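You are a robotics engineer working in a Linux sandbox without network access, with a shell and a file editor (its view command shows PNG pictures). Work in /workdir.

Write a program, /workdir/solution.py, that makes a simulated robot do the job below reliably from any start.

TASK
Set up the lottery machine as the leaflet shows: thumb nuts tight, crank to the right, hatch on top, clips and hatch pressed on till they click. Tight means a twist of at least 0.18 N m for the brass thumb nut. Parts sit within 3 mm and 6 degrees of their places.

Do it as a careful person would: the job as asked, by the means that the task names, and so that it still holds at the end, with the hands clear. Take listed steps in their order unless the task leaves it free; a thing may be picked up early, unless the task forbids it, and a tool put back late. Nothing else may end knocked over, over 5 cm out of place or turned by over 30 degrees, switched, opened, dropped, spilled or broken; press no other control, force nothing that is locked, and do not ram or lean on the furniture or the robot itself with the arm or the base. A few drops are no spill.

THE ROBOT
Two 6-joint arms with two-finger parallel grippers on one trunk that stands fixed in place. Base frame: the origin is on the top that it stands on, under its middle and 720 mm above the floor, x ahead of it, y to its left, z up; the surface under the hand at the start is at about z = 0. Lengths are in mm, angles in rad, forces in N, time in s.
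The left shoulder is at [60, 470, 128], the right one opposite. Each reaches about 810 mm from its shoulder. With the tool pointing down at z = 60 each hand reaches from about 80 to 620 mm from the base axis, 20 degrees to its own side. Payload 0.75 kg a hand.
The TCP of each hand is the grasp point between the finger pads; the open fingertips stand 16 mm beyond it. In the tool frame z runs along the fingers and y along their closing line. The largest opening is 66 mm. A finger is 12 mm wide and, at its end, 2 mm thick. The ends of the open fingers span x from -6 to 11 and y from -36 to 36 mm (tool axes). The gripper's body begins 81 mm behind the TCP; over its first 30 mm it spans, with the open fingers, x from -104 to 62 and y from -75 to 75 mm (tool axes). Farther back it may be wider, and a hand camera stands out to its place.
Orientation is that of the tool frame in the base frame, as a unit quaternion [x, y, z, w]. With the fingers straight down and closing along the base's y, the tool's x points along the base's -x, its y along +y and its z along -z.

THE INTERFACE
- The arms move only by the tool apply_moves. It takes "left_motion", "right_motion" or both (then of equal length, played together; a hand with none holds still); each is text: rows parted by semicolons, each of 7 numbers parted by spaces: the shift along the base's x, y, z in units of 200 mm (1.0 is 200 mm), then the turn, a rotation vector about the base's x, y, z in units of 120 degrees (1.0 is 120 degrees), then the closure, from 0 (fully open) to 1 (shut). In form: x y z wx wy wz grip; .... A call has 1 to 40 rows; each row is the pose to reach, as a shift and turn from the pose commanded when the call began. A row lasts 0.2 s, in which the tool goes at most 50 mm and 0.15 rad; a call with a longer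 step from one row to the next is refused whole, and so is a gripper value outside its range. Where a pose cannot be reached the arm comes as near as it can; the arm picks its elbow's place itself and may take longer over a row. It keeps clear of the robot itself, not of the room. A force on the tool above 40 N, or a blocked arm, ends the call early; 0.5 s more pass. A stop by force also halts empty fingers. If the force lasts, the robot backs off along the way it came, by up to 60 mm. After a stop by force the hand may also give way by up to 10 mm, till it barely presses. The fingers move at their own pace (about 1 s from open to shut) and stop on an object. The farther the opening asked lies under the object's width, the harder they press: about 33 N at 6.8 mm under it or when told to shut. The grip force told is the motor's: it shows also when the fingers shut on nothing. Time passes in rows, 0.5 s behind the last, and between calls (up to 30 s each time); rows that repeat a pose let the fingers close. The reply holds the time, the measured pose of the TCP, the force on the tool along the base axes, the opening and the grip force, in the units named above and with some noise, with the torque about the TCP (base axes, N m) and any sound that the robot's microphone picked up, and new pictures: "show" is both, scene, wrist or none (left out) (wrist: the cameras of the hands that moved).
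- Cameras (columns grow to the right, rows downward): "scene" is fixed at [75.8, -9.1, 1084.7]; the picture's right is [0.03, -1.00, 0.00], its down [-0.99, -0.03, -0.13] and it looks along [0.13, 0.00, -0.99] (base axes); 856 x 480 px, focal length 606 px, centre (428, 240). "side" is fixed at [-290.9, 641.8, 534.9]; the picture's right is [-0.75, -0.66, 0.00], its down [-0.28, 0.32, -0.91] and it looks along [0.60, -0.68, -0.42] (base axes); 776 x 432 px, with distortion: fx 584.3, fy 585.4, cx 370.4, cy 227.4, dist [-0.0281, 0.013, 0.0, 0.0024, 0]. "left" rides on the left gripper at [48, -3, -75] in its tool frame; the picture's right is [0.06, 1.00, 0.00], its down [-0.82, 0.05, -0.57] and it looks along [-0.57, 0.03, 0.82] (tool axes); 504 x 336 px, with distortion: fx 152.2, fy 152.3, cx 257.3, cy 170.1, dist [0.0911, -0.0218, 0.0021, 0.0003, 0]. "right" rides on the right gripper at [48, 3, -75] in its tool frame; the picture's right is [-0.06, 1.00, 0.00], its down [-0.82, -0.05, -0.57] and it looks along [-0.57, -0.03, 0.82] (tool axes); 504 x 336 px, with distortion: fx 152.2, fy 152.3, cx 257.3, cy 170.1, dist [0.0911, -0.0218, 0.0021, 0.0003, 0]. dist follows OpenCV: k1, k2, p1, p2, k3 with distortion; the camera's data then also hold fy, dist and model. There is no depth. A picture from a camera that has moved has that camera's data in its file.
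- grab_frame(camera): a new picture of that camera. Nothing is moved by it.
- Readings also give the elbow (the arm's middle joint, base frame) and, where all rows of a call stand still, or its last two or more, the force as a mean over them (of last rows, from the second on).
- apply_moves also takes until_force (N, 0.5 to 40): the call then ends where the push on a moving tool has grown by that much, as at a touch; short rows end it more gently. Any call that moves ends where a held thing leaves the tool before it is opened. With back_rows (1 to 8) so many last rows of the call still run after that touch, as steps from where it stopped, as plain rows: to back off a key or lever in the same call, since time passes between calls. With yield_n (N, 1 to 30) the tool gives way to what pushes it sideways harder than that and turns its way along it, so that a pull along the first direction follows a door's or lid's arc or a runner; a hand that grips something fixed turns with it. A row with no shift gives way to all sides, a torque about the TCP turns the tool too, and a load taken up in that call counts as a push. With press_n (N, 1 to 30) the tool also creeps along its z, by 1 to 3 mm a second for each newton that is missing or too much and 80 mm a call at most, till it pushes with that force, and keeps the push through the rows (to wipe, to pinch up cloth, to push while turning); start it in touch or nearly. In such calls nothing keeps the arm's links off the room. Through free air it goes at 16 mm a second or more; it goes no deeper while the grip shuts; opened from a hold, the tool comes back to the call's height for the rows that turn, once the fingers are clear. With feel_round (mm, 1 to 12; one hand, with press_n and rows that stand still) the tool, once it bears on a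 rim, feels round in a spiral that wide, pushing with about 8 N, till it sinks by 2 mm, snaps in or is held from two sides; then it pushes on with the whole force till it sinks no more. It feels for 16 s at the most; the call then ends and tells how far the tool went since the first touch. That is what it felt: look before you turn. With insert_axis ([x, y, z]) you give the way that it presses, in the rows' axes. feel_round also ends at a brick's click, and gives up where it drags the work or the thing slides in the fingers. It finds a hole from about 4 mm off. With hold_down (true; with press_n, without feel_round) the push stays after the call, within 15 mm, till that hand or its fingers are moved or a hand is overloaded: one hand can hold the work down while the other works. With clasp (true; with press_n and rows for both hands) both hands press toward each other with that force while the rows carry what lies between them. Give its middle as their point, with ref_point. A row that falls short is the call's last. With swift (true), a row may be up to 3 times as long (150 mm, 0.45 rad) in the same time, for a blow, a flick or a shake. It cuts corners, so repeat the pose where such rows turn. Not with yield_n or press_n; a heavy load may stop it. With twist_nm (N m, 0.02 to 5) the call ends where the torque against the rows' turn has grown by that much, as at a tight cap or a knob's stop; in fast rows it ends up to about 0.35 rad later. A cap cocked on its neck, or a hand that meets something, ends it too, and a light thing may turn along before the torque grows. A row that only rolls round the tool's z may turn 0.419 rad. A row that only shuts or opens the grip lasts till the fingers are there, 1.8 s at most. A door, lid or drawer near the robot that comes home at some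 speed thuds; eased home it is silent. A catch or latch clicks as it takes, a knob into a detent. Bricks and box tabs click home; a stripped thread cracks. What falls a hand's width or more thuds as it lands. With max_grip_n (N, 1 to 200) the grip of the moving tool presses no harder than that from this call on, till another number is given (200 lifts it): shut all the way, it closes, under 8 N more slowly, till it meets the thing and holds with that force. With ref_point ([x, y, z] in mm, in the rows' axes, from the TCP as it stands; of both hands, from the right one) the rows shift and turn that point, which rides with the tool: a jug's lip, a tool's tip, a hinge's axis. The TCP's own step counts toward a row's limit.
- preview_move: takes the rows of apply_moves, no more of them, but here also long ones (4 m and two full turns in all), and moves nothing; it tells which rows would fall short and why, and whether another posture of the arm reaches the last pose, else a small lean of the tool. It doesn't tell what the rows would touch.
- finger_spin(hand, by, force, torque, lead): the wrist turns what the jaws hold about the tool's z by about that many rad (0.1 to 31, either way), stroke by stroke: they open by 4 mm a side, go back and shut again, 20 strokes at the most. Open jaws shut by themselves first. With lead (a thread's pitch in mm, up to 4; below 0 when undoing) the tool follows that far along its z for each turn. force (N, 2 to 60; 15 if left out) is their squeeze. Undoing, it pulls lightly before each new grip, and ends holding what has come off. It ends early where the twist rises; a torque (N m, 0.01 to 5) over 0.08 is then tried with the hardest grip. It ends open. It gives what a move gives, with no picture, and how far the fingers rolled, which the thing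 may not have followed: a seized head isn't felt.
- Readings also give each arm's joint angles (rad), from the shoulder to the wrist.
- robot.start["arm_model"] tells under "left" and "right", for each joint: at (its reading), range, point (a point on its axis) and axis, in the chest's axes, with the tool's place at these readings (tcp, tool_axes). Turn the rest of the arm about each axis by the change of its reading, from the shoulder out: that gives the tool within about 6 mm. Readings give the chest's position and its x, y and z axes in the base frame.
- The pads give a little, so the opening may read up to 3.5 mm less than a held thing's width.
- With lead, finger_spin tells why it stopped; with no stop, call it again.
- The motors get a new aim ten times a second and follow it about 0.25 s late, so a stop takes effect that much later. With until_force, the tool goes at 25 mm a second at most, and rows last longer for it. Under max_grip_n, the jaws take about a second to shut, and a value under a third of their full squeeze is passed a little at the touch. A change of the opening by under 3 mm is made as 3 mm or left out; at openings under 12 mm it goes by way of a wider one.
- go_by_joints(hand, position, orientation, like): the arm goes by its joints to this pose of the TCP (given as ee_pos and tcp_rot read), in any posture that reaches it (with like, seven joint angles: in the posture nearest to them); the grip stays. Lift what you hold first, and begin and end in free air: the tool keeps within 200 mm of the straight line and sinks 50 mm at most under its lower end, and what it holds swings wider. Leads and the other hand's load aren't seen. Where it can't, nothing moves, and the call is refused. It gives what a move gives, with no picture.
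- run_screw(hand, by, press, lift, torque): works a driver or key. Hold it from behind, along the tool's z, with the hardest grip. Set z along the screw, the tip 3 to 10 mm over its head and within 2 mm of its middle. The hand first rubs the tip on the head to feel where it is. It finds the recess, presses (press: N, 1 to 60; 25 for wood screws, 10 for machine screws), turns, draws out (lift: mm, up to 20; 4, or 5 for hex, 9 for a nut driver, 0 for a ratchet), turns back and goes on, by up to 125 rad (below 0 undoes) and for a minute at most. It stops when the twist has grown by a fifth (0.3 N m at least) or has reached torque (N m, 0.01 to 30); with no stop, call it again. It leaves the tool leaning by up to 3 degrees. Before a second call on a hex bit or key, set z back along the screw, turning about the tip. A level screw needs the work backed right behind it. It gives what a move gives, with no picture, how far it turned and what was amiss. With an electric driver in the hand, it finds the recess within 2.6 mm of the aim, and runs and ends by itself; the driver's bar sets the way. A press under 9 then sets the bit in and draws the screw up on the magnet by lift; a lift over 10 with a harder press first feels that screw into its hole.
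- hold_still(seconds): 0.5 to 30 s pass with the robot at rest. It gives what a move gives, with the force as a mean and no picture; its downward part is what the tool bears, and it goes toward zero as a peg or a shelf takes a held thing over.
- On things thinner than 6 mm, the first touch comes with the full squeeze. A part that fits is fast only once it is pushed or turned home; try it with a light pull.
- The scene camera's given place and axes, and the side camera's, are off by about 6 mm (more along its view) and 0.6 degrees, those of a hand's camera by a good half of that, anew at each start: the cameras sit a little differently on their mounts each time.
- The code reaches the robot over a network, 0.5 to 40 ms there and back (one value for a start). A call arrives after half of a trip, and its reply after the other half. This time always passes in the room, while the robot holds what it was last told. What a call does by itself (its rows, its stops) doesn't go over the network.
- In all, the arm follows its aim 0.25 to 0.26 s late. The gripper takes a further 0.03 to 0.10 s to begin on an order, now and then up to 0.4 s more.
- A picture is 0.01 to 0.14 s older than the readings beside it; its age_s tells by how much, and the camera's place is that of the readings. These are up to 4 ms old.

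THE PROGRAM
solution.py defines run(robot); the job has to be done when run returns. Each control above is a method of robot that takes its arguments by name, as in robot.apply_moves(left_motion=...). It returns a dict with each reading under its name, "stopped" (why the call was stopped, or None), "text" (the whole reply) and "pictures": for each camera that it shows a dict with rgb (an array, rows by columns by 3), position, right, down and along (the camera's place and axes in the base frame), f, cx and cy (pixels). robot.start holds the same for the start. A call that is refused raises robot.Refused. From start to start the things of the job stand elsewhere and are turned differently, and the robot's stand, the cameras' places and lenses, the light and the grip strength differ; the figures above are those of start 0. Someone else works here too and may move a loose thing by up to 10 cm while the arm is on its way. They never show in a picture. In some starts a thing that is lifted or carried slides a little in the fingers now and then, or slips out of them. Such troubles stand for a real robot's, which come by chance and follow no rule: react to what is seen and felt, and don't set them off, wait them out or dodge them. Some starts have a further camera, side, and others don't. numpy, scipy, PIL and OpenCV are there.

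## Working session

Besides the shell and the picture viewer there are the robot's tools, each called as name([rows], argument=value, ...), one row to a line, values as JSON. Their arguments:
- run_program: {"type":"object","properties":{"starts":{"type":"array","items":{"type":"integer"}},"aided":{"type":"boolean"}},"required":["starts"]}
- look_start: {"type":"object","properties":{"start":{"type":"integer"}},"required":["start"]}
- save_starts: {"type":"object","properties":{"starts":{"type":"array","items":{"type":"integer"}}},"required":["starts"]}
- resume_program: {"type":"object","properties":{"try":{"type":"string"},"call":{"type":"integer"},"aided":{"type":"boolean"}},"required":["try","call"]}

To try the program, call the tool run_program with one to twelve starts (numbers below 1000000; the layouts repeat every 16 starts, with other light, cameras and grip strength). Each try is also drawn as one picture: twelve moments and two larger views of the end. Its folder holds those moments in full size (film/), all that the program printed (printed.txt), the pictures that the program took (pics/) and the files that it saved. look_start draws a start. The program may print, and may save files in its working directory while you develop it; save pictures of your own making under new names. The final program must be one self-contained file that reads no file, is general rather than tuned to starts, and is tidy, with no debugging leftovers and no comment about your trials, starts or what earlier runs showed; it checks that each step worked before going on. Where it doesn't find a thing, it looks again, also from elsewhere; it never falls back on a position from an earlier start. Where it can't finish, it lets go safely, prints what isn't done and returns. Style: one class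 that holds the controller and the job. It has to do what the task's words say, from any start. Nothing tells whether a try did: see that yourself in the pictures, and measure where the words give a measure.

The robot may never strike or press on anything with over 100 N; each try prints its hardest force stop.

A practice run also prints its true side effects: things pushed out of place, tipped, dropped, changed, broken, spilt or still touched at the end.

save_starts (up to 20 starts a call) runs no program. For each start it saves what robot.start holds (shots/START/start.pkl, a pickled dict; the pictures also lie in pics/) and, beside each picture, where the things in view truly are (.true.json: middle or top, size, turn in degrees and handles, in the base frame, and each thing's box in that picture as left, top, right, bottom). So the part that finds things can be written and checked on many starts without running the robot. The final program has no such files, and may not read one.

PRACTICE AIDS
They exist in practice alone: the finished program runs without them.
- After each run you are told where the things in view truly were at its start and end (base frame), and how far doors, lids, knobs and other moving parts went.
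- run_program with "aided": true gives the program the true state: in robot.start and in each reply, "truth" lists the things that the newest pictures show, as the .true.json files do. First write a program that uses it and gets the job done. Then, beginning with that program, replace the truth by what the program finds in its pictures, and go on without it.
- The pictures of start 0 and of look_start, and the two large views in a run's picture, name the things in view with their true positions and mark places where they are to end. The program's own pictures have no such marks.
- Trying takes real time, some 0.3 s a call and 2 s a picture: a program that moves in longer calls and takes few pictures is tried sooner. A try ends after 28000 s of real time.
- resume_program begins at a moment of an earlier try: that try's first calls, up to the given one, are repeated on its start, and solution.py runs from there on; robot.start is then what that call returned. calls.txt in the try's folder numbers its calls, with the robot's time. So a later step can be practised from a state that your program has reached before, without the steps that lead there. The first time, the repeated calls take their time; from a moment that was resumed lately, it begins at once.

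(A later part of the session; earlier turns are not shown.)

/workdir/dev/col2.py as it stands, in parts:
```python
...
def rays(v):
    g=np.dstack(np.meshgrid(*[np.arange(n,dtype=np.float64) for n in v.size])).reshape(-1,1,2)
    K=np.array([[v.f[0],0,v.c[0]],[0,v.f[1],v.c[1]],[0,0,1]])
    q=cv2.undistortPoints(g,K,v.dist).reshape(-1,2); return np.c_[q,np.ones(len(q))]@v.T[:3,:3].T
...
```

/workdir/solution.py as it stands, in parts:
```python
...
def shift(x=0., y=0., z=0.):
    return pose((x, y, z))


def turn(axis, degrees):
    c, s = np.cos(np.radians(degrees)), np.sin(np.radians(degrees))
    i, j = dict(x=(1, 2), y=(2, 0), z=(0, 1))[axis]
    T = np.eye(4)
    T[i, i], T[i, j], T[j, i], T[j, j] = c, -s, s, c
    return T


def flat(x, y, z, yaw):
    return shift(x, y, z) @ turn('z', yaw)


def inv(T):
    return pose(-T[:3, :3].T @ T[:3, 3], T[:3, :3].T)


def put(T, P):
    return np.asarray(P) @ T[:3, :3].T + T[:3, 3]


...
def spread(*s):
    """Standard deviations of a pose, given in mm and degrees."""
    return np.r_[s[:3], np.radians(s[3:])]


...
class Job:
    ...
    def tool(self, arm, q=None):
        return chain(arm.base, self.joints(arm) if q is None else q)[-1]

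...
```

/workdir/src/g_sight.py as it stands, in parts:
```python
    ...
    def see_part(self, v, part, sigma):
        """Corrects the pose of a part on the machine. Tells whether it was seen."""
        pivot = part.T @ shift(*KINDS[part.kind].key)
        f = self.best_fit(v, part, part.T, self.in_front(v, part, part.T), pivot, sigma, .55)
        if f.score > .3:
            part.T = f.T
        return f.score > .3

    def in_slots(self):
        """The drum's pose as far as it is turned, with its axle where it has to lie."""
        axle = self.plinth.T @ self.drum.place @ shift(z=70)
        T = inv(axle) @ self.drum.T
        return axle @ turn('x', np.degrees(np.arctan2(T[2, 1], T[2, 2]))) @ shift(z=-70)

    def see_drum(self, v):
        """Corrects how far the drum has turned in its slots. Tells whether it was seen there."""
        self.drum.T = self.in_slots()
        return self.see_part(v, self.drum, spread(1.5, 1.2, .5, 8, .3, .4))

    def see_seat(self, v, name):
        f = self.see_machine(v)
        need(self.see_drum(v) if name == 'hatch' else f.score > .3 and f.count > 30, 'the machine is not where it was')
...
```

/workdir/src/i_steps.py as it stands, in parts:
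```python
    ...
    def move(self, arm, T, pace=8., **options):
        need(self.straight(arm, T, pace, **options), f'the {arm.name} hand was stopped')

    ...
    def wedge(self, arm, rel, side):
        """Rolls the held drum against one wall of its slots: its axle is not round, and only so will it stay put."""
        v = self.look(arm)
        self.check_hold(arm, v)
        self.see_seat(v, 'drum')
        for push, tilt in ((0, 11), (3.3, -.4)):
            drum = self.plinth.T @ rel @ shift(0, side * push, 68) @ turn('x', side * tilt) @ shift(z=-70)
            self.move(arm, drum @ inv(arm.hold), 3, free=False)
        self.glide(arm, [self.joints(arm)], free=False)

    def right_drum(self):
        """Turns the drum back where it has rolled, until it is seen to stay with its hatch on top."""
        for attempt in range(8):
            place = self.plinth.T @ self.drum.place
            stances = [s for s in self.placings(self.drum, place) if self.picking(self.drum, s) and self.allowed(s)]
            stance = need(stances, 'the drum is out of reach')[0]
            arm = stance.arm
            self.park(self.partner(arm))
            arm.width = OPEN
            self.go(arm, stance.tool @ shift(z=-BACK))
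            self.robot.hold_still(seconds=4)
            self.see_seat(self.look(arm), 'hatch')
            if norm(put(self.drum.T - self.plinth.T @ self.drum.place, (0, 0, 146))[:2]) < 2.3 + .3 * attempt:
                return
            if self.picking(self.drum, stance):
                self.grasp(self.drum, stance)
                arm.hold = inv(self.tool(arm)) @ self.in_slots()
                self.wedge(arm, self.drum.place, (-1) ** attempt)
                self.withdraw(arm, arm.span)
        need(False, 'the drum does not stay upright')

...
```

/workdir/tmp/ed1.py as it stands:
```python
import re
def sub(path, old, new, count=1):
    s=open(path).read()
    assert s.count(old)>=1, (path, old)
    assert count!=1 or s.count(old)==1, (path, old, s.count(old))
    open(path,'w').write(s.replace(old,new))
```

resume_program(try="043_start108", call=644, aided=true)

```text
start 108: the program ran to its end; ended at 2010 s after 228 calls; force stops 0; side effects: none; picture: runs/044_start108/film.png
truly, at the start (base frame, mm): lottery plinth middle [300.0, -50.0, 23.0], turned -90.0 degrees; drum upright middle [380.0, 138.0, 71.0], turned 90.0 degrees; drum upright middle [380.0, -278.0, 71.0], turned -90.0 degrees; red lottery drum middle [362.0, 299.0, 78.0], turned -90.0 degrees; green ball dish middle [297.0, -227.0, 19.0], turned -93.0 degrees; prize sign middle [385.0, -400.0, 78.0], turned -90.0 degrees; brass hand bell middle [188.0, 321.0, 52.0], turned 17.0 degrees; brass thumb nut middle [245.0, 120.0, 17.0], turned -90.0 degrees; black axle clip middle [245.0, 180.0, 18.0], turned -90.0 degrees; brass thumb nut middle [190.0, -279.0, 17.0], turned 24.0 degrees; black axle clip middle [200.0, -385.0, 18.0], turned -90.0 degrees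; gold drum hatch middle [230.0, 242.0, 22.0], turned -141.0 degrees; lottery machine leaflet middle [565.0, -76.0, 133.0], turned -92.0 degrees; large lottery parts board middle [320.0, 255.0, 4.0], turned -90.0 degrees; small lottery parts board middle [295.0, -325.0, 15.0], turned -90.0 degrees
truly, at the end (base frame, mm): lottery plinth middle [300.0, -50.0, 23.0], turned -90.0 degrees; drum upright middle [341.0, 17.0, 84.0], turned 90.0 degrees; drum upright middle [340.0, -119.0, 84.0], turned -90.0 degrees; red lottery drum middle [340.0, -72.0, 134.0], turned -91.0 degrees; green ball dish middle [242.0, -50.0, 33.0], turned 90.0 degrees; prize sign middle [246.0, 40.0, 92.0], turned -90.0 degrees; brass hand bell middle [246.0, -137.0, 69.0], turned 152.0 degrees; brass thumb nut middle [340.0, 36.0, 38.0], turned -121.0 degrees; black axle clip middle [341.0, -11.0, 150.0], turned 90.0 degrees; brass thumb nut middle [340.0, -136.0, 38.0], turned 42.0 degrees; black axle clip middle [341.0, -91.0, 150.0], turned 90.0 degrees; gold drum hatch middle [339.0, -51.0, 210.0], turned 58.0 degrees; lottery machine leaflet middle [565.0, -76.0, 133.0], turned -92.0 degrees; small lottery parts board middle [295.0, -325.0, 15.0], turned -90.0 degrees; large lottery parts board middle [320.0, 255.0, 4.0], turned -90.0 degrees
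```

```bash
cd /workdir; grep -hE "STANCE|WEDGE|heard|END" runs/044_start108/log.txt | sed -E 's/np.float64//g; s/ +/ /g; s/\.0([,)])/\1/g' | cut -c1-260
```

```text
STANCE right [ 0. 0. 50.] [ 0. 0.17 -0.98] [-0. -0.98 -0.17] cost 2.5
STANCE right [ 0. 0. 50.] [ 0. 0.17 -0.98] [0. 0.98 0.17] cost 3.1
STANCE right [ 0. 0. 50.] [ 0. 0.5 -0.87] [0. 0.87 0.5 ] cost 3.1
WEDGE 1 4 1.50 push [-0.5 0.3 -0. 2.3] relax [0.4 0.5 0.1 2.3] seen [ 0.4 -0.6 -0.1 1.2] (1, 1, 1, 0) free [ 0.7 0.1 -0.1 0.8] (2, 1, 1, 1) late [0.6 0.2 0. 0.8] (2, 1, 1, 1)
WEDGE -1 4 1.50 push [ 0.2 0.2 0.2 -2.1] relax [ 0. 0.2 0.2 -2.1] seen [ 0.8 1.5 0.6 -1.7] (1, 0, -1, 0) free [-0.3 0. 0.1 -0.5] (1, 0, -1, 1) late [-0.6 0. 0.2 -0.6] (1, 0, -1, 1)
WEDGE 1 6 1.50 push [-0.7 0.7 -0. 3.9] relax [-0.6 0.6 -0. 3.8] seen [ 0. -0.2 -0.1 1.2] (1, 1, 1, 0) free [ 0. -0. 0.2 0.8] (1, 1, 1, 0) late [ 0. -0. 0.4 0.8] (1, 1, 1, 0)
WEDGE -1 6 1.50 push [ 0.3 0.7 0.4 -4. ] relax [ 0.2 0.7 0.4 -4. ] seen [ 0.9 0.3 1.2 -1. ] (0, 0, -1, 1) free [-0.4 0. 1.2 -0.6] (0, 0, -1, 0) late [-0.4 0.2 1.5 -0.5] (0, 0, -1, 0)
WEDGE 1 8 1.50 push [ 0.6 1.8 -0. 5.8] relax [ 0.9 1.2 -0.1 5.7] seen [ 0.6 -0.6 0.4 1.5] (0, 1, 1, 1) free [ 0.6 -0.1 1.2 0.8] (0, 1, 1, 1) late [ 0.8 -0. 1.3 0.8] (0, 1, 1, 1)
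WEDGE -1 8 1.50 push [ 0.6 -0.7 0.1 -5.8] relax [ 0.5 -0.8 0.1 -5.8] seen [ 1.1 1.7 2.9 -1.9] (-1, 0, -1, 2) free [-0.5 -0.2 2.3 -0.5] (-2, 0, -1, 2) late [-0.2 -0.2 2.3 -0.5] (-2, 0, -1, 2)
WEDGE 1 4 1.50 push [ 1.3 0.6 -0.2 2.1] relax [ 1.3 0.6 -0.2 2.1] seen [ 0.9 -0.1 -0.6 1. ] (2, 1, 1, 1) free [ 0.8 0. -0.2 0.9] (2, 1, 1, 1) late [ 0.5 -0.1 -0.3 0.8] (2, 1, 1, 1)
WEDGE -1 4 1.50 push [ 0.9 0.1 0.1 -2.4] relax [ 0.9 0.1 0.2 -2.3] seen [ 1.8 0.2 0.6 -0.9] (1, 0, -1, 0) free [ 0.3 -0.1 0.7 -0.4] (1, 0, -1, 0) late [ 0. 0. 0.7 -0.4] (1, 0, -1, 0)
WEDGE 1 6 1.50 push [ 0.9 1.4 -0.1 3.8] relax [ 0.8 1.7 -0. 3.8] seen [ 0.8 -0.4 -0.5 1.3] (2, 1, 1, 1) free [ 0.5 0.1 -0.3 0.8] (2, 1, 1, 1) late [ 0.3 -0.2 -0.3 0.9] (2, 1, 1, 1)
WEDGE -1 6 1.50 push [ 0.7 -0.3 0.1 -3.9] relax [ 0.7 -0.3 0.1 -3.9] seen [ 1.3 0.7 1.5 -1. ] (0, 0, -1, 1) free [-0.1 -0. 1.7 -0.4] (-1, 0, -1, 1) late [ 0.1 0.1 1.9 -0.5] (-1, 0, -1, 1)
WEDGE 1 8 1.50 push [0. 2. 0. 5.9] relax [ 0.1 1.4 -0.1 5.9] seen [ 0.4 -0.5 0.3 1.5] (0, 1, 1, 1) free [1. 0.1 1.3 0.8] (0, 1, 1, 1) late [1.1 0.1 1.2 0.9] (0, 1, 1, 1)
WEDGE -1 8 1.50 push [ 0.7 -0.3 0.2 -5.7] relax [ 0.7 -0.3 0.2 -5.7] seen [ 0.4 2.2 2.1 -2.2] (0, 0, -1, 1) free [-0.7 0. 1.8 -0.6] (-1, 0, -1, 1) late [-0.6 0.2 1.6 -0.6] (-1, 0, -1, 1)
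END upright[-67 41 84] y-180 t0 upright[69 40 84] y0 t0 drum[ 22 40 134] y-1 t1 dish[ 0 -58 33] y-180 t0 sign[-90 -54 92] y0 t0 bell[ 87 -54 69] y-118 t0 nut[-86 40 38] y-31 t0 clip[-39 41 150] y-180 t0 nut[86 40 38] y132 t0 clip[ 41 41 150] y-180 t0 hatch[ 1 
```

```bash
cd /workdir/tmp; cat > e.py <<'EOF'
from ed1 import sub
S='../src/'
sub(S+'i_steps.py','''        """Rolls the held drum against one wall of its slots: its axle is not round, and only so will it stay put."""
''','''        """Skews the held drum until its axle touches opposite walls of the two slots, which keeps it from rolling."""
''')
sub(S+'i_steps.py','''        for push, tilt in ((0, 11), (3.3, -.4)):
            drum = self.plinth.T @ rel @ shift(0, side * push, 68) @ turn('x', side * tilt) @ shift(z=-70)
            self.move(arm, drum @ inv(arm.hold), 3, free=False)
''','''        for skew in (0, 5 * side):
            self.move(arm, self.plinth.T @ rel @ flat(0, 0, -1.5, skew) @ inv(arm.hold), 3, free=False)
''')
sub(S+'i_steps.py','''                arm.hold = inv(self.tool(arm)) @ self.in_slots()
''','')
sub(S+'i_steps.py','< 2.3 + .3 * attempt','< 1.9 + .3 * attempt')
sub(S+'g_sight.py','''    def in_slots(self):
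        """The drum's pose as far as it is turned, with its axle where it has to lie."""
        axle = self.plinth.T @ self.drum.place @ shift(z=70)
        T = inv(axle) @ self.drum.T
        return axle @ turn('x', np.degrees(np.arctan2(T[2, 1], T[2, 2]))) @ shift(z=-70)

    def see_drum(self, v):
        """Corrects how far the drum has turned in its slots. Tells whether it was seen there."""
        self.drum.T = self.in_slots()
        return self.see_part(v, self.drum, spread(1.5, 1.2, .5, 8, .3, .4))
''','''    def see_drum(self, v):
        """Corrects how far the drum has turned in its slots. Tells whether it was seen there."""
        axle = self.plinth.T @ self.drum.place @ shift(z=70)
        T = inv(axle) @ self.drum.T
        self.drum.T = axle @ turn('x', np.degrees(np.arctan2(T[2, 1], T[2, 2]))) @ shift(z=-70)
        return self.see_part(v, self.drum, spread(1.5, 1.2, .5, 8, .3, 1.5))
''')
EOF
python3 e.py; cd ..; ./mkfinal; python3 dev/lint.py; grep -n "in_slots" solution.py; sed -n '/def wedge/,/does not stay upright/p' solution.py; ls runs/044_start108 | grep -v -E '^(v_|o_|state_)'
```

```text
1975 solution.py
6993829d709ceb7b8265bb19e115003f  solution.py
unused globals ['run']
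unused methods []
unknown self attrs set()
    def wedge(self, arm, rel, side):
        """Skews the held drum until its axle touches opposite walls of the two slots, which keeps it from rolling."""
        v = self.look(arm)
        self.check_hold(arm, v)
        self.see_seat(v, 'drum')
        for skew in (0, 5 * side):
            self.move(arm, self.plinth.T @ rel @ flat(0, 0, -1.5, skew) @ inv(arm.hold), 3, free=False)
        self.glide(arm, [self.joints(arm)], free=False)

    def right_drum(self):
        """Turns the drum back where it has rolled, until it is seen to stay with its hatch on top."""
        for attempt in range(8):
            place = self.plinth.T @ self.drum.place
            stances = [s for s in self.placings(self.drum, place) if self.picking(self.drum, s) and self.allowed(s)]
            stance = need(stances, 'the drum is out of reach')[0]
            arm = stance.arm
            self.park(self.partner(arm))
            arm.width = OPEN
            self.go(arm, stance.tool @ shift(z=-BACK))
            self.robot.hold_still(seconds=4)
            self.see_seat(self.look(arm), 'hatch')
            if norm(put(self.drum.T - self.plinth.T @ self.drum.place, (0, 0, 146))[:2]) < 1.9 + .3 * attempt:
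                return
            if self.picking(self.drum, stance):
                self.grasp(self.drum, stance)
                self.wedge(arm, self.drum.place, (-1) ** attempt)
                self.withdraw(arm, arm.span)
        need(False, 'the drum does not stay upright')
calls.txt
film
film.png
log.txt
pics
printed.txt
solution.py
```

run_program(starts=[112,113,114,115,116,117,118,119,120,121,122,126], aided=false)

```text
start 112: the program ran to its end; ended at 1306 s after 599 calls; force stops 0; side effects: none; picture: runs/045_start112/film.png
truly, at the start (base frame, mm): lottery plinth middle [291.0, -60.0, 23.0], turned -93.0 degrees; drum upright middle [380.0, 138.0, 71.0], turned 90.0 degrees; drum upright middle [380.0, -278.0, 71.0], turned -90.0 degrees; red lottery drum middle [362.0, 299.0, 78.0], turned -90.0 degrees; green ball dish middle [253.0, -286.0, 19.0], turned -85.0 degrees; prize sign middle [385.0, -400.0, 78.0], turned -90.0 degrees; brass hand bell middle [186.0, 322.0, 51.0], turned 81.0 degrees; brass thumb nut middle [245.0, 120.0, 17.0], turned -90.0 degrees; black axle clip middle [245.0, 180.0, 18.0], turned -90.0 degrees; brass thumb nut middle [185.0, -253.0, 17.0], turned -35.0 degrees; black axle clip middle [200.0, -385.0, 18.0], turned -90.0 degrees; gold drum hatch middle [240.0, 250.0, 22.0], turned -90.0 degrees; large lottery parts board middle [320.0, 255.0, 4.0], turned -90.0 degrees; lottery machine leaflet middle [571.0, -92.0, 133.0], turned -94.0 degrees; small lottery parts board middle [295.0, -325.0, 15.0], turned -90.0 degrees
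truly, at the end (base frame, mm): lottery plinth middle [291.0, -61.0, 23.0], turned -94.0 degrees; drum upright middle [336.0, 4.0, 84.0], turned 86.0 degrees; drum upright middle [327.0, -132.0, 84.0], turned -94.0 degrees; red lottery drum middle [330.0, -84.0, 134.0], turned -93.0 degrees; green ball dish middle [234.0, -57.0, 33.0], turned 86.0 degrees; prize sign middle [244.0, 32.0, 92.0], turned -94.0 degrees; brass hand bell middle [232.0, -144.0, 69.0], turned -163.0 degrees; brass thumb nut middle [337.0, 22.0, 38.0], turned -134.0 degrees; black axle clip middle [334.0, -24.0, 150.0], turned 86.0 degrees; brass thumb nut middle [326.0, -149.0, 38.0], turned 4.0 degrees; black axle clip middle [329.0, -104.0, 150.0], turned 85.0 degrees; gold drum hatch middle [332.0, -64.0, 210.0], turned 61.0 degrees; small lottery parts board middle [295.0, -325.0, 15.0], turned -90.0 degrees; large lottery parts board middle [320.0, 255.0, 4.0], turned -90.0 degrees

start 113: the program ran to its end; ended at 1429 s after 645 calls; force stops 0; side effects: none; picture: runs/045_start113/film.png
truly, at the start (base frame, mm): lottery plinth middle [292.0, -68.0, 23.0], turned -88.0 degrees; drum upright middle [380.0, 138.0, 71.0], turned 90.0 degrees; drum upright middle [380.0, -278.0, 71.0], turned -90.0 degrees; red lottery drum middle [362.0, 299.0, 78.0], turned -90.0 degrees; green ball dish middle [275.0, -280.0, 19.0], turned -90.0 degrees; prize sign middle [385.0, -400.0, 78.0], turned -90.0 degrees; brass hand bell middle [211.0, 364.0, 55.0], turned 172.0 degrees; brass thumb nut middle [245.0, 120.0, 17.0], turned -90.0 degrees; black axle clip middle [245.0, 180.0, 18.0], turned -90.0 degrees; brass thumb nut middle [184.0, -260.0, 17.0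], turned 9.0 degrees; black axle clip middle [127.0, -306.0, 10.0], turned 36.0 degrees; gold drum hatch middle [240.0, 250.0, 22.0], turned -90.0 degrees; lottery machine leaflet middle [567.0, -98.0, 133.0], turned -91.0 degrees; large lottery parts board middle [320.0, 255.0, 4.0], turned -90.0 degrees; small lottery parts board middle [295.0, -325.0, 15.0], turned -90.0 degrees
truly, at the end (base frame, mm): lottery plinth middle [293.0, -68.0, 23.0], turned -88.0 degrees; drum upright middle [330.0, 1.0, 84.0], turned 92.0 degrees; drum upright middle [335.0, -134.0, 84.0], turned -88.0 degrees; red lottery drum middle [334.0, -88.0, 134.0], turned -87.0 degrees; green ball dish middle [235.0, -69.0, 33.0], turned -88.0 degrees; prize sign middle [236.0, 21.0, 92.0], turned -89.0 degrees; brass hand bell middle [242.0, -156.0, 69.0], turned 98.0 degrees; brass thumb nut middle [330.0, 19.0, 38.0], turned -147.0 degrees; black axle clip middle [331.0, -27.0, 150.0], turned 91.0 degrees; brass thumb nut middle [335.0, -153.0, 38.0], turned 30.0 degrees; black axle clip middle [334.0, -106.0, 150.0], turned -88.0 degrees; gold drum hatch middle [332.0, -67.0, 210.0], turned 97.0 degrees; small lottery parts board middle [295.0, -325.0, 15.0], turned -90.0 degrees; large lottery parts board middle [320.0, 255.0, 4.0], turned -90.0 degrees

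start 114: the program ran to its end; ended at 1539 s after 702 calls; force stops 0; side effects: none; picture: runs/045_start114/film.png
truly, at the start (base frame, mm): lottery plinth middle [289.0, -67.0, 23.0], turned -88.0 degrees; drum upright middle [380.0, 138.0, 71.0], turned 90.0 degrees; drum upright middle [380.0, -278.0, 71.0], turned -90.0 degrees; red lottery drum middle [362.0, 299.0, 78.0], turned -90.0 degrees; green ball dish middle [275.0, -280.0, 19.0], turned -90.0 degrees; prize sign middle [385.0, -400.0, 78.0], turned -90.0 degrees; brass hand bell middle [185.0, 329.0, 51.0], turned -109.0 degrees; brass thumb nut middle [245.0, 120.0, 17.0], turned -90.0 degrees; black axle clip middle [245.0, 180.0, 18.0], turned -90.0 degrees; brass thumb nut middle [205.0, -259.0, 17.0], turned -123.0 degrees; black axle clip middle [200.0, -385.0, 18.0], turned -90.0 degrees; gold drum hatch middle [240.0, 250.0, 22.0], turned -90.0 degrees; large lottery parts board middle [320.0, 255.0, 4.0], turned -90.0 degrees; lottery machine leaflet middle [555.0, -100.0, 133.0], turned -90.0 degrees; small lottery parts board middle [295.0, -325.0, 15.0], turned -90.0 degrees
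truly, at the end (base frame, mm): lottery plinth middle [289.0, -67.0, 23.0], turned -88.0 degrees; drum upright middle [326.0, 3.0, 84.0], turned 92.0 degrees; drum upright middle [331.0, -133.0, 84.0], turned -88.0 degrees; red lottery drum middle [330.0, -85.0, 134.0], turned -87.0 degrees; green ball dish middle [231.0, -68.0, 33.0], turned -88.0 degrees; prize sign middle [232.0, 21.0, 92.0], turned -88.0 degrees; brass hand bell middle [237.0, -155.0, 69.0], turned 10.0 degrees; brass thumb nut middle [326.0, 20.0, 38.0], turned -125.0 degrees; black axle clip middle [327.0, -25.0, 150.0], turned 92.0 degrees; brass thumb nut middle [332.0, -152.0, 38.0], turned -78.0 degrees; black axle clip middle [331.0, -105.0, 150.0], turned 92.0 degrees; gold drum hatch middle [330.0, -64.0, 210.0], turned 101.0 degrees; small lottery parts board middle [295.0, -325.0, 15.0], turned -90.0 degrees; large lottery parts board middle [320.0, 255.0, 4.0], turned -90.0 degrees
drum: the left hand did not get through

start 115: the program ran to its end; ended at 1374 s after 648 calls; force stops 0; side effects: none; picture: runs/045_start115/film.png
truly, at the start (base frame, mm): lottery plinth middle [267.0, -60.0, 23.0], turned -103.0 degrees; drum upright middle [367.0, 147.0, 71.0], turned 91.0 degrees; drum upright middle [380.0, -278.0, 71.0], turned -90.0 degrees; red lottery drum middle [347.0, 307.0, 78.0], turned -89.0 degrees; green ball dish middle [275.0, -280.0, 19.0], turned -90.0 degrees; prize sign middle [385.0, -400.0, 78.0], turned -90.0 degrees; brass hand bell middle [228.0, 386.0, 55.0], turned 118.0 degrees; brass thumb nut middle [233.0, 127.0, 17.0], turned -89.0 degrees; black axle clip middle [232.0, 187.0, 18.0], turned -89.0 degrees; brass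 thumb nut middle [180.0, -253.0, 17.0], turned -77.0 degrees; black axle clip middle [200.0, -385.0, 18.0], turned -90.0 degrees; gold drum hatch middle [226.0, 257.0, 22.0], turned -89.0 degrees; large lottery parts board middle [306.0, 263.0, 4.0], turned -89.0 degrees; lottery machine leaflet middle [558.0, -47.0, 133.0], turned -90.0 degrees; small lottery parts board middle [295.0, -325.0, 15.0], turned -90.0 degrees
truly, at the end (base frame, mm): lottery plinth middle [266.0, -58.0, 23.0], turned -103.0 degrees; drum upright middle [320.0, -1.0, 85.0], turned 77.0 degrees; drum upright middle [290.0, -133.0, 84.0], turned -103.0 degrees; red lottery drum middle [300.0, -88.0, 134.0], turned -102.0 degrees; green ball dish middle [209.0, -45.0, 33.0], turned -102.0 degrees; prize sign middle [233.0, 42.0, 92.0], turned -103.0 degrees; brass hand bell middle [194.0, -130.0, 69.0], turned 75.0 degrees; brass thumb nut middle [324.0, 17.0, 38.0], turned -132.0 degrees; black axle clip middle [313.0, -28.0, 150.0], turned 77.0 degrees; brass thumb nut middle [286.0, -151.0, 38.0], turned -70.0 degrees; black axle clip middle [296.0, -106.0, 150.0], turned 77.0 degrees; gold drum hatch middle [306.0, -67.0, 210.0], turned 59.0 degrees; small lottery parts board middle [295.0, -325.0, 15.0], turned -90.0 degrees; large lottery parts board middle [306.0, 263.0, 4.0], turned -89.0 degrees

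start 116: the program ran to its end; ended at 1571 s after 749 calls; force stops 0; side effects: none; picture: runs/045_start116/film.png
truly, at the start (base frame, mm): lottery plinth middle [294.0, -61.0, 23.0], turned -92.0 degrees; drum upright middle [380.0, 138.0, 71.0], turned 90.0 degrees; drum upright middle [380.0, -278.0, 71.0], turned -90.0 degrees; red lottery drum middle [362.0, 299.0, 78.0], turned -90.0 degrees; green ball dish middle [292.0, -286.0, 19.0], turned 93.0 degrees; prize sign middle [385.0, -400.0, 78.0], turned -90.0 degrees; brass hand bell middle [187.0, 335.0, 52.0], turned 136.0 degrees; brass thumb nut middle [245.0, 120.0, 17.0], turned -90.0 degrees; black axle clip middle [245.0, 180.0, 18.0], turned -90.0 degrees; brass thumb nut middle [195.0, -295.0, 17.0], turned -90.0 degrees; black axle clip middle [200.0, -385.0, 18.0], turned -90.0 degrees; gold drum hatch middle [240.0, 250.0, 22.0], turned -90.0 degrees; lottery machine leaflet middle [555.0, -50.0, 133.0], turned -90.0 degrees; large lottery parts board middle [320.0, 255.0, 4.0], turned -90.0 degrees; small lottery parts board middle [295.0, -325.0, 15.0], turned -90.0 degrees
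truly, at the end (base frame, mm): lottery plinth middle [294.0, -61.0, 23.0], turned -92.0 degrees; drum upright middle [337.0, 5.0, 84.0], turned 88.0 degrees; drum upright middle [332.0, -130.0, 85.0], turned -92.0 degrees; red lottery drum middle [334.0, -84.0, 134.0], turned -92.0 degrees; green ball dish middle [237.0, -59.0, 33.0], turned -92.0 degrees; prize sign middle [243.0, 30.0, 92.0], turned -91.0 degrees; brass hand bell middle [237.0, -145.0, 69.0], turned -118.0 degrees; brass thumb nut middle [337.0, 23.0, 38.0], turned -125.0 degrees; black axle clip middle [336.0, -23.0, 150.0], turned 87.0 degrees; brass thumb nut middle [332.0, -148.0, 38.0], turned -57.0 degrees; black axle clip middle [333.0, -102.0, 150.0], turned 88.0 degrees; gold drum hatch middle [334.0, -63.0, 210.0], turned 101.0 degrees; small lottery parts board middle [295.0, -325.0, 15.0], turned -90.0 degrees; large lottery parts board middle [320.0, 255.0, 4.0], turned -90.0 degrees
dish: the right hand was stopped

start 117: the program ran to its end; ended at 1351 s after 602 calls; force stops 0; side effects: none; picture: runs/045_start117/film.png
truly, at the start (base frame, mm): lottery plinth middle [300.0, -50.0, 23.0], turned -90.0 degrees; drum upright middle [380.0, 138.0, 71.0], turned 90.0 degrees; drum upright middle [380.0, -278.0, 71.0], turned -90.0 degrees; red lottery drum middle [362.0, 299.0, 78.0], turned -90.0 degrees; green ball dish middle [260.0, -228.0, 19.0], turned -169.0 degrees; prize sign middle [385.0, -400.0, 78.0], turned -90.0 degrees; brass hand bell middle [178.0, 335.0, 50.0], turned -51.0 degrees; brass thumb nut middle [245.0, 120.0, 17.0], turned -90.0 degrees; black axle clip middle [245.0, 180.0, 18.0], turned -90.0 degrees; brass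 thumb nut middle [176.0, -293.0, 17.0], turned 76.0 degrees; black axle clip middle [223.0, -374.0, 18.0], turned -137.0 degrees; gold drum hatch middle [227.0, 256.0, 22.0], turned 54.0 degrees; lottery machine leaflet middle [574.0, -55.0, 133.0], turned -93.0 degrees; large lottery parts board middle [320.0, 255.0, 4.0], turned -90.0 degrees; small lottery parts board middle [295.0, -325.0, 15.0], turned -90.0 degrees
truly, at the end (base frame, mm): lottery plinth middle [300.0, -50.0, 23.0], turned -90.0 degrees; drum upright middle [339.0, 19.0, 84.0], turned 90.0 degrees; drum upright middle [341.0, -117.0, 85.0], turned -90.0 degrees; red lottery drum middle [340.0, -69.0, 134.0], turned -89.0 degrees; green ball dish middle [242.0, -50.0, 33.0], turned -90.0 degrees; prize sign middle [246.0, 40.0, 92.0], turned -89.0 degrees; brass hand bell middle [246.0, -137.0, 69.0], turned 71.0 degrees; brass thumb nut middle [340.0, 37.0, 38.0], turned -121.0 degrees; black axle clip middle [340.0, -9.0, 150.0], turned 91.0 degrees; brass thumb nut middle [341.0, -135.0, 38.0], turned 104.0 degrees; black axle clip middle [340.0, -89.0, 150.0], turned -90.0 degrees; gold drum hatch middle [341.0, -48.0, 210.0], turned -122.0 degrees; small lottery parts board middle [295.0, -325.0, 15.0], turned -90.0 degrees; large lottery parts board middle [320.0, 255.0, 4.0], turned -90.0 degrees

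start 118: the program ran to its end; ended at 1488 s after 745 calls; force stops 0; side effects: none; picture: runs/045_start118/film.png
truly, at the start (base frame, mm): lottery plinth middle [283.0, -159.0, 23.0], turned -95.0 degrees; drum upright middle [380.0, 38.0, 71.0], turned 90.0 degrees; drum upright middle [380.0, -378.0, 71.0], turned -90.0 degrees; red lottery drum middle [362.0, 199.0, 78.0], turned -90.0 degrees; green ball dish middle [277.0, -399.0, 19.0], turned 119.0 degrees; prize sign middle [385.0, -500.0, 78.0], turned -90.0 degrees; brass hand bell middle [147.0, 261.0, 47.0], turned 125.0 degrees; brass thumb nut middle [245.0, 20.0, 17.0], turned -90.0 degrees; black axle clip middle [245.0, 80.0, 18.0], turned -90.0 degrees; brass thumb nut middle [195.0, -395.0, 17.0], turned -90.0 degrees; black axle clip middle [226.0, -496.0, 18.0], turned 79.0 degrees; gold drum hatch middle [227.0, 130.0, 22.0], turned 91.0 degrees; large lottery parts board middle [320.0, 155.0, 4.0], turned -90.0 degrees; lottery machine leaflet middle [573.0, -235.0, 133.0], turned -90.0 degrees; small lottery parts board middle [295.0, -425.0, 15.0], turned -90.0 degrees
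truly, at the end (base frame, mm): lottery plinth middle [283.0, -159.0, 23.0], turned -95.0 degrees; drum upright middle [329.0, -95.0, 84.0], turned 85.0 degrees; drum upright middle [318.0, -230.0, 84.0], turned -95.0 degrees; red lottery drum middle [322.0, -185.0, 134.0], turned -94.0 degrees; green ball dish middle [226.0, -154.0, 33.0], turned 85.0 degrees; prize sign middle [237.0, -65.0, 92.0], turned 85.0 degrees; brass hand bell middle [223.0, -241.0, 69.0], turned -29.0 degrees; brass thumb nut middle [330.0, -77.0, 38.0], turned 95.0 degrees; black axle clip middle [327.0, -123.0, 150.0], turned 85.0 degrees; brass thumb nut middle [316.0, -248.0, 38.0], turned -39.0 degrees; black axle clip middle [321.0, -203.0, 150.0], turned 86.0 degrees; gold drum hatch middle [325.0, -164.0, 210.0], turned -168.0 degrees; small lottery parts board middle [295.0, -425.0, 15.0], turned -90.0 degrees
clip: the grip does not suit
clip: the grip does not suit

start 119: the program ran to its end; ended at 1284 s after 628 calls; force stops 0; side effects: none; picture: runs/045_start119/film.png
truly, at the start (base frame, mm): lottery plinth middle [271.0, 43.0, 23.0], turned -96.0 degrees; drum upright middle [380.0, 238.0, 71.0], turned 90.0 degrees; drum upright middle [380.0, -178.0, 71.0], turned -90.0 degrees; red lottery drum middle [362.0, 399.0, 78.0], turned -90.0 degrees; green ball dish middle [275.0, -180.0, 19.0], turned -90.0 degrees; prize sign middle [385.0, -300.0, 78.0], turned -90.0 degrees; brass hand bell middle [43.0, 311.0, 47.0], turned -75.0 degrees; brass thumb nut middle [245.0, 220.0, 17.0], turned -90.0 degrees; black axle clip middle [245.0, 280.0, 18.0], turned -90.0 degrees; brass thumb nut middle [195.0, -195.0, 17.0], turned -90.0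 degrees; black axle clip middle [124.0, -212.0, 10.0], turned -73.0 degrees; gold drum hatch middle [240.0, 350.0, 22.0], turned -90.0 degrees; large lottery parts board middle [320.0, 355.0, 4.0], turned -90.0 degrees; small lottery parts board middle [295.0, -225.0, 15.0], turned -90.0 degrees
truly, at the end (base frame, mm): lottery plinth middle [271.0, 43.0, 23.0], turned -96.0 degrees; drum upright middle [319.0, 106.0, 84.0], turned 84.0 degrees; drum upright middle [304.0, -29.0, 84.0], turned -96.0 degrees; red lottery drum middle [310.0, 18.0, 134.0], turned -96.0 degrees; green ball dish middle [213.0, 49.0, 33.0], turned -96.0 degrees; prize sign middle [227.0, 138.0, 92.0], turned -96.0 degrees; brass hand bell middle [209.0, -39.0, 69.0], turned -64.0 degrees; brass thumb nut middle [320.0, 124.0, 38.0], turned -129.0 degrees; black axle clip middle [316.0, 78.0, 150.0], turned 84.0 degrees; brass thumb nut middle [302.0, -47.0, 38.0], turned -83.0 degrees; black axle clip middle [307.0, -1.0, 150.0], turned 84.0 degrees; gold drum hatch middle [313.0, 39.0, 210.0], turned 83.0 degrees; large lottery parts board middle [320.0, 355.0, 4.0], turned -90.0 degrees; small lottery parts board middle [295.0, -225.0, 15.0], turned -90.0 degrees

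start 120: the program ran to its end; ended at 1379 s after 689 calls; force stops 0; side effects: none; picture: runs/045_start120/film.png
truly, at the start (base frame, mm): lottery plinth middle [285.0, -69.0, 23.0], turned -90.0 degrees; drum upright middle [366.0, 147.0, 71.0], turned 89.0 degrees; drum upright middle [380.0, -278.0, 71.0], turned -90.0 degrees; red lottery drum middle [352.0, 308.0, 78.0], turned -91.0 degrees; green ball dish middle [275.0, -280.0, 19.0], turned -90.0 degrees; prize sign middle [385.0, -400.0, 78.0], turned -90.0 degrees; brass hand bell middle [231.0, 386.0, 55.0], turned -36.0 degrees; brass thumb nut middle [231.0, 132.0, 17.0], turned -91.0 degrees; black axle clip middle [232.0, 192.0, 18.0], turned -91.0 degrees; brass thumb nut middle [183.0, -251.0, 17.0], turned -58.0 degrees; black axle clip middle [200.0, -385.0, 18.0], turned -90.0 degrees; gold drum hatch middle [229.0, 262.0, 22.0], turned -91.0 degrees; large lottery parts board middle [309.0, 265.0, 4.0], turned -91.0 degrees; lottery machine leaflet middle [563.0, -76.0, 133.0], turned -89.0 degrees; small lottery parts board middle [295.0, -325.0, 15.0], turned -90.0 degrees
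truly, at the end (base frame, mm): lottery plinth middle [285.0, -69.0, 23.0], turned -90.0 degrees; drum upright middle [324.0, 0.0, 85.0], turned 90.0 degrees; drum upright middle [326.0, -137.0, 84.0], turned -90.0 degrees; red lottery drum middle [325.0, -91.0, 134.0], turned -88.0 degrees; green ball dish middle [226.0, -69.0, 33.0], turned -90.0 degrees; prize sign middle [230.0, 21.0, 92.0], turned -90.0 degrees; brass hand bell middle [231.0, -154.0, 69.0], turned -123.0 degrees; brass thumb nut middle [324.0, 17.0, 38.0], turned -119.0 degrees; black axle clip middle [324.0, -28.0, 150.0], turned 90.0 degrees; brass thumb nut middle [325.0, -155.0, 38.0], turned -32.0 degrees; black axle clip middle [326.0, -109.0, 150.0], turned 92.0 degrees; gold drum hatch middle [326.0, -70.0, 210.0], turned 96.0 degrees; small lottery parts board middle [295.0, -325.0, 15.0], turned -90.0 degrees; large lottery parts board middle [309.0, 265.0, 4.0], turned -91.0 degrees

start 121: the program ran to its end; ended at 1389 s after 648 calls; force stops 0; side effects: none; picture: runs/045_start121/film.png
truly, at the start (base frame, mm): lottery plinth middle [276.0, -66.0, 23.0], turned -86.0 degrees; drum upright middle [380.0, 138.0, 71.0], turned 90.0 degrees; drum upright middle [380.0, -278.0, 71.0], turned -90.0 degrees; red lottery drum middle [362.0, 299.0, 78.0], turned -90.0 degrees; green ball dish middle [275.0, -280.0, 19.0], turned -90.0 degrees; prize sign middle [385.0, -400.0, 78.0], turned -90.0 degrees; brass hand bell middle [220.0, 377.0, 55.0], turned 71.0 degrees; brass thumb nut middle [245.0, 120.0, 17.0], turned -90.0 degrees; black axle clip middle [245.0, 180.0, 18.0], turned -90.0 degrees; brass thumb nut middle [204.0, -303.0, 17.0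], turned -135.0 degrees; black axle clip middle [200.0, -385.0, 18.0], turned -90.0 degrees; gold drum hatch middle [229.0, 225.0, 22.0], turned -8.0 degrees; large lottery parts board middle [320.0, 255.0, 4.0], turned -90.0 degrees; lottery machine leaflet middle [567.0, -57.0, 133.0], turned -90.0 degrees; small lottery parts board middle [295.0, -325.0, 15.0], turned -90.0 degrees
truly, at the end (base frame, mm): lottery plinth middle [276.0, -66.0, 23.0], turned -86.0 degrees; drum upright middle [311.0, 5.0, 84.0], turned 94.0 degrees; drum upright middle [321.0, -130.0, 84.0], turned -86.0 degrees; red lottery drum middle [317.0, -84.0, 134.0], turned -86.0 degrees; green ball dish middle [218.0, -70.0, 33.0], turned -85.0 degrees; prize sign middle [216.0, 20.0, 92.0], turned -85.0 degrees; brass hand bell middle [228.0, -155.0, 69.0], turned 137.0 degrees; brass thumb nut middle [310.0, 23.0, 38.0], turned -127.0 degrees; black axle clip middle [313.0, -23.0, 150.0], turned 94.0 degrees; brass thumb nut middle [322.0, -149.0, 38.0], turned -141.0 degrees; black axle clip middle [319.0, -102.0, 150.0], turned 94.0 degrees; gold drum hatch middle [316.0, -63.0, 210.0], turned -174.0 degrees; small lottery parts board middle [295.0, -325.0, 15.0], turned -90.0 degrees; large lottery parts board middle [320.0, 255.0, 4.0], turned -90.0 degrees

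start 122: the program ran to its end; ended at 1358 s after 670 calls; force stops 0; side effects: none; picture: runs/045_start122/film.png
truly, at the start (base frame, mm): lottery plinth middle [294.0, 4.0, 23.0], turned -91.0 degrees; drum upright middle [380.0, 188.0, 71.0], turned 90.0 degrees; drum upright middle [380.0, -228.0, 71.0], turned -90.0 degrees; red lottery drum middle [362.0, 349.0, 78.0], turned -90.0 degrees; green ball dish middle [257.0, -178.0, 19.0], turned -161.0 degrees; prize sign middle [385.0, -350.0, 78.0], turned -90.0 degrees; brass hand bell middle [186.0, 425.0, 51.0], turned -128.0 degrees; brass thumb nut middle [231.0, 185.0, 17.0], turned -52.0 degrees; black axle clip middle [245.0, 230.0, 18.0], turned -90.0 degrees; brass thumb nut middle [195.0, -245.0, 17.0], turned -90.0 degrees; black axle clip middle [200.0, -335.0, 18.0], turned -90.0 degrees; gold drum hatch middle [240.0, 300.0, 22.0], turned -90.0 degrees; large lottery parts board middle [320.0, 305.0, 4.0], turned -90.0 degrees; small lottery parts board middle [295.0, -275.0, 15.0], turned -90.0 degrees; lottery machine leaflet middle [555.0, 0.0, 133.0], turned -90.0 degrees
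truly, at the end (base frame, mm): lottery plinth middle [294.0, 4.0, 23.0], turned -91.0 degrees; drum upright middle [335.0, 71.0, 84.0], turned 89.0 degrees; drum upright middle [333.0, -65.0, 84.0], turned -91.0 degrees; red lottery drum middle [334.0, -18.0, 134.0], turned -90.0 degrees; green ball dish middle [236.0, 5.0, 33.0], turned 89.0 degrees; prize sign middle [241.0, 94.0, 92.0], turned -91.0 degrees; brass hand bell middle [239.0, -82.0, 69.0], turned 19.0 degrees; brass thumb nut middle [335.0, 89.0, 38.0], turned -80.0 degrees; black axle clip middle [334.0, 43.0, 150.0], turned 89.0 degrees; brass thumb nut middle [333.0, -83.0, 38.0], turned -80.0 degrees; black axle clip middle [333.0, -37.0, 150.0], turned 89.0 degrees; gold drum hatch middle [333.0, 3.0, 210.0], turned 108.0 degrees; large lottery parts board middle [320.0, 305.0, 4.0], turned -90.0 degrees; small lottery parts board middle [295.0, -275.0, 15.0], turned -90.0 degrees

start 126: the program ran to its end; ended at 1759 s after 928 calls; force stops 0; side effects: drum sign is still touched; picture: runs/045_start126/film.png
truly, at the start (base frame, mm): lottery plinth middle [258.0, -105.0, 23.0], turned 179.0 degrees; drum upright middle [380.0, 138.0, 71.0], turned 90.0 degrees; drum upright middle [380.0, -278.0, 71.0], turned -90.0 degrees; red lottery drum middle [362.0, 299.0, 78.0], turned -90.0 degrees; green ball dish middle [275.0, -280.0, 19.0], turned -90.0 degrees; prize sign middle [385.0, -400.0, 78.0], turned -90.0 degrees; brass hand bell middle [236.0, 369.0, 55.0], turned 170.0 degrees; brass thumb nut middle [245.0, 120.0, 17.0], turned -90.0 degrees; black axle clip middle [245.0, 180.0, 18.0], turned -90.0 degrees; brass thumb nut middle [207.0,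 -298.0, 17.0], turned 53.0 degrees; black axle clip middle [200.0, -385.0, 18.0], turned -90.0 degrees; gold drum hatch middle [240.0, 250.0, 22.0], turned -90.0 degrees; large lottery parts board middle [320.0, 255.0, 4.0], turned -90.0 degrees; lottery machine leaflet middle [568.0, -57.0, 133.0], turned -92.0 degrees; small lottery parts board middle [295.0, -325.0, 15.0], turned -90.0 degrees
truly, at the end (base frame, mm): lottery plinth middle [258.0, -106.0, 23.0], turned 179.0 degrees; drum upright middle [190.0, -145.0, 84.0], turned 180.0 degrees; drum upright middle [326.0, -146.0, 85.0], turned -1.0 degrees; red lottery drum middle [238.0, -146.0, 134.0], turned 179.0 degrees; green ball dish middle [259.0, -47.0, 33.0], turned 179.0 degrees; prize sign middle [387.0, -394.0, 100.0], turned 91.0 degrees; brass hand bell middle [236.0, 369.0, 55.0], turned 170.0 degrees; brass thumb nut middle [172.0, -145.0, 38.0], turned 54.0 degrees; black axle clip middle [218.0, -145.0, 150.0], turned 178.0 degrees; brass thumb nut middle [344.0, -147.0, 38.0], turned -163.0 degrees; black axle clip middle [298.0, -146.0, 150.0], turned -180.0 degrees; gold drum hatch middle [259.0, -161.0, 208.0], turned 28.0 degrees; small lottery parts board middle [295.0, -323.0, 15.0], turned -90.0 degrees; lottery machine leaflet middle [568.0, -57.0, 133.0], turned -92.0 degrees; large lottery parts board middle [320.0, 255.0, 4.0], turned -90.0 degrees
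sign: the sign does not go in
sign: the grip does not suit
sign: the sign does not go into its holder
sign: the grip does not suit
sign: the sign does not go into its holder
sign: the grip does not suit
sign: the sign does not go into its holder
sign: the grip does not suit
sign: the sign does not go into its holder
sign: the grip does not suit
sign: the sign does not go into its holder
hands: a hand is not free
hands: a hand is not free
hands: the sign does not go into its holder
hands: a hand is not free
hands: the sign does not go into its holder
hands: a hand is not free
hands: the sign does not go into its holder
hands: a hand is not free
hands: the sign does not go into its holder
hands: a hand is not free
hands: the sign does not go into its holder
Not done: sign, bell, drum
```

```bash
cd /workdir; cp solution.py tmp/final_v1.py; ls runs/045_start126 runs/045_start126/film; ls runs/045_start126/pics | wc -l; wc -l runs/045_start126/calls.txt; tail -330 runs/045_start126/calls.txt | cut -c1-150 | head -5; grep -n -iE "stopp|heard|feel" runs/045_start126/calls.txt | cut -c1-220 | tail -30
```

```text
runs/045_start126:
calls.txt
film
film.png
pics
printed.txt
solution.py

runs/045_start126/film:
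00_0s.png
01_135s.png
02_297s.png
03_676s.png
04_931s.png
05_1319s.png
06_1518s.png
07_1572s.png
08_1601s.png
09_1657s.png
10_1711s.png
11_1759s.png
360
928 runs/045_start126/calls.txt
599 1211.8 s apply_moves
600 1216.3 s hold_still
601 1217.0 s apply_moves
602 1221.8 s apply_moves
603 1222.5 s apply_moves
```

View /workdir/runs/045_start126/film.png

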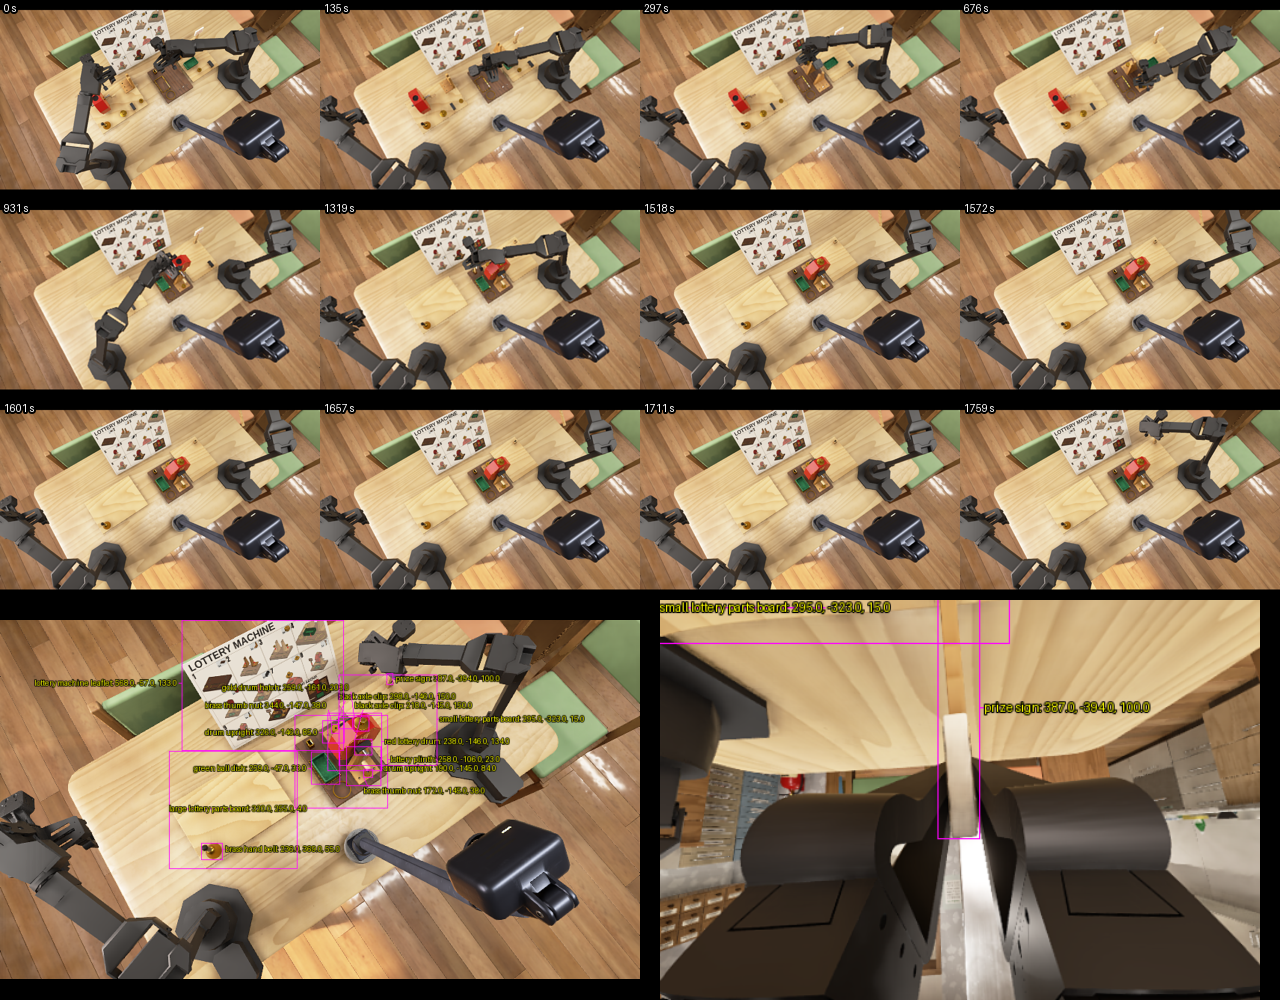

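```bash
cd /workdir/runs/045_start126; ls pics | grep png | tail -85 | tr '\n' ' '; sed -n '604,700p' calls.txt | awk '{printf "%s:%s:%s ", $1, $2, substr($4,1,4)}'; cat pics/$(ls pics | grep json | tail -1) | head -c 600
```

```text
571_right.png 576_right.png 592_right.png 594_right.png 598_right.png 606_right.png 607_scene.png 611_left.png 616_left.png 618_left.png 623_left.png 628_left.png 633_left.png 651_right.png 653_right.png 658_right.png 666_right.png 667_scene.png 670_right.png 676_right.png 678_right.png 683_right.png 685_right.png 689_right.png 695_right.png 700_right.png 705_right.png 713_right.png 718_right.png 723_right.png 728_right.png 733_right.png 742_right.png 747_right.png 752_right.png 757_right.png 762_right.png 768_right.png 773_right.png 783_scene.png 785_scene.png 787_right.png 793_scene.png 794_right.png 796_right.png 807_scene.png 808_scene.png 813_scene.png 814_right.png 816_right.png 827_scene.png 828_scene.png 833_scene.png 834_right.png 836_right.png 847_scene.png 848_scene.png 853_scene.png 854_right.png 856_right.png 867_scene.png 868_scene.png 873_scene.png 874_right.png 876_right.png 889_scene.png 894_scene.png 895_right.png 897_right.png 908_scene.png 913_scene.png 914_right.png 916_right.png 927_scene.png 932_scene.png 933_right.png 935_right.png 946_scene.png 951_scene.png 952_right.png 954_right.png 967_scene.png 972_scene.png 973_right.png 975_right.png 604:1223.9:appl 605:1225.8:appl 606:1226.9:appl 607:1228.6:appl 608:1229.3:appl 609:1235.7:appl 610:1237.8:appl 611:1239.0:appl 612:1239.9:appl 613:1242.0:appl 614:1247.7:appl 615:1252.2:hold 616:1252.9:appl 617:1253.0:grab 618:1262.6:appl 619:1265.2:appl 620:1265.9:appl 621:1271.7:appl 622:1273.6:appl 623:1274.8:appl 624:1275.7:appl 625:1277.4:appl 626:1278.2:appl 627:1286.0:appl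 628:1286.7:appl 629:1288.4:appl 630:1289.5:appl 631:1290.6:appl 632:1291.8:appl 633:1292.5:appl 634:1294.0:appl 635:1294.7:appl 636:1296.5:appl 637:1313.2:appl 638:1314.8:appl 639:1315.5:appl 640:1317.1:appl 641:1318.3:appl 642:1319.4:appl 643:1320.5:appl 644:1321.3:appl 645:1322.5:appl 646:1323.7:appl 647:1324.8:appl 648:1326.1:appl 649:1326.8:appl 650:1328.2:appl 651:1329.4:appl 652:1330.5:appl 653:1331.6:appl 654:1332.4:appl 655:1333.5:appl 656:1334.7:appl 657:1335.8:appl 658:1337.0:appl 659:1338.4:appl 660:1355.7:appl 661:1357.2:appl 662:1358.0:appl 663:1359.6:appl 664:1360.7:appl 665:1361.8:appl 666:1363.0:appl 667:1363.7:appl 668:1365.5:appl 669:1366.6:appl 670:1367.7:appl 671:1368.8:appl 672:1369.6:appl 673:1370.7:appl 674:1371.9:appl 675:1373.0:appl 676:1374.1:appl 677:1374.9:appl 678:1376.0:appl 679:1377.2:appl 680:1378.3:appl 681:1379.4:appl 682:1380.1:appl 683:1381.3:appl 684:1382.6:appl 685:1383.8:appl 686:1384.9:appl 687:1386.4:appl 688:1403.7:appl 689:1405.2:appl 690:1405.9:appl 691:1407.1:appl 692:1408.2:appl 693:1409.3:appl 694:1410.5:appl 695:1411.2:appl 696:1412.5:appl 697:1413.6:appl 698:1414.7:appl 699:1415.9:appl 700:1416.6:appl {"position": [386.6, -310.8, 177.8], "right": [0.9917, -0.1138, 0.0601], "down": [-0.083, -0.2076, 0.9747], "along": [-0.0985, -0.9715, -0.2153], "f": 152.2, "cx": 257.3, "cy": 170.1, "fy": 152.3, "dist": [0.0911, -0.0218, 0.0021, 0.0003, 0], "model": "radial", "age_s": 0.045}
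```

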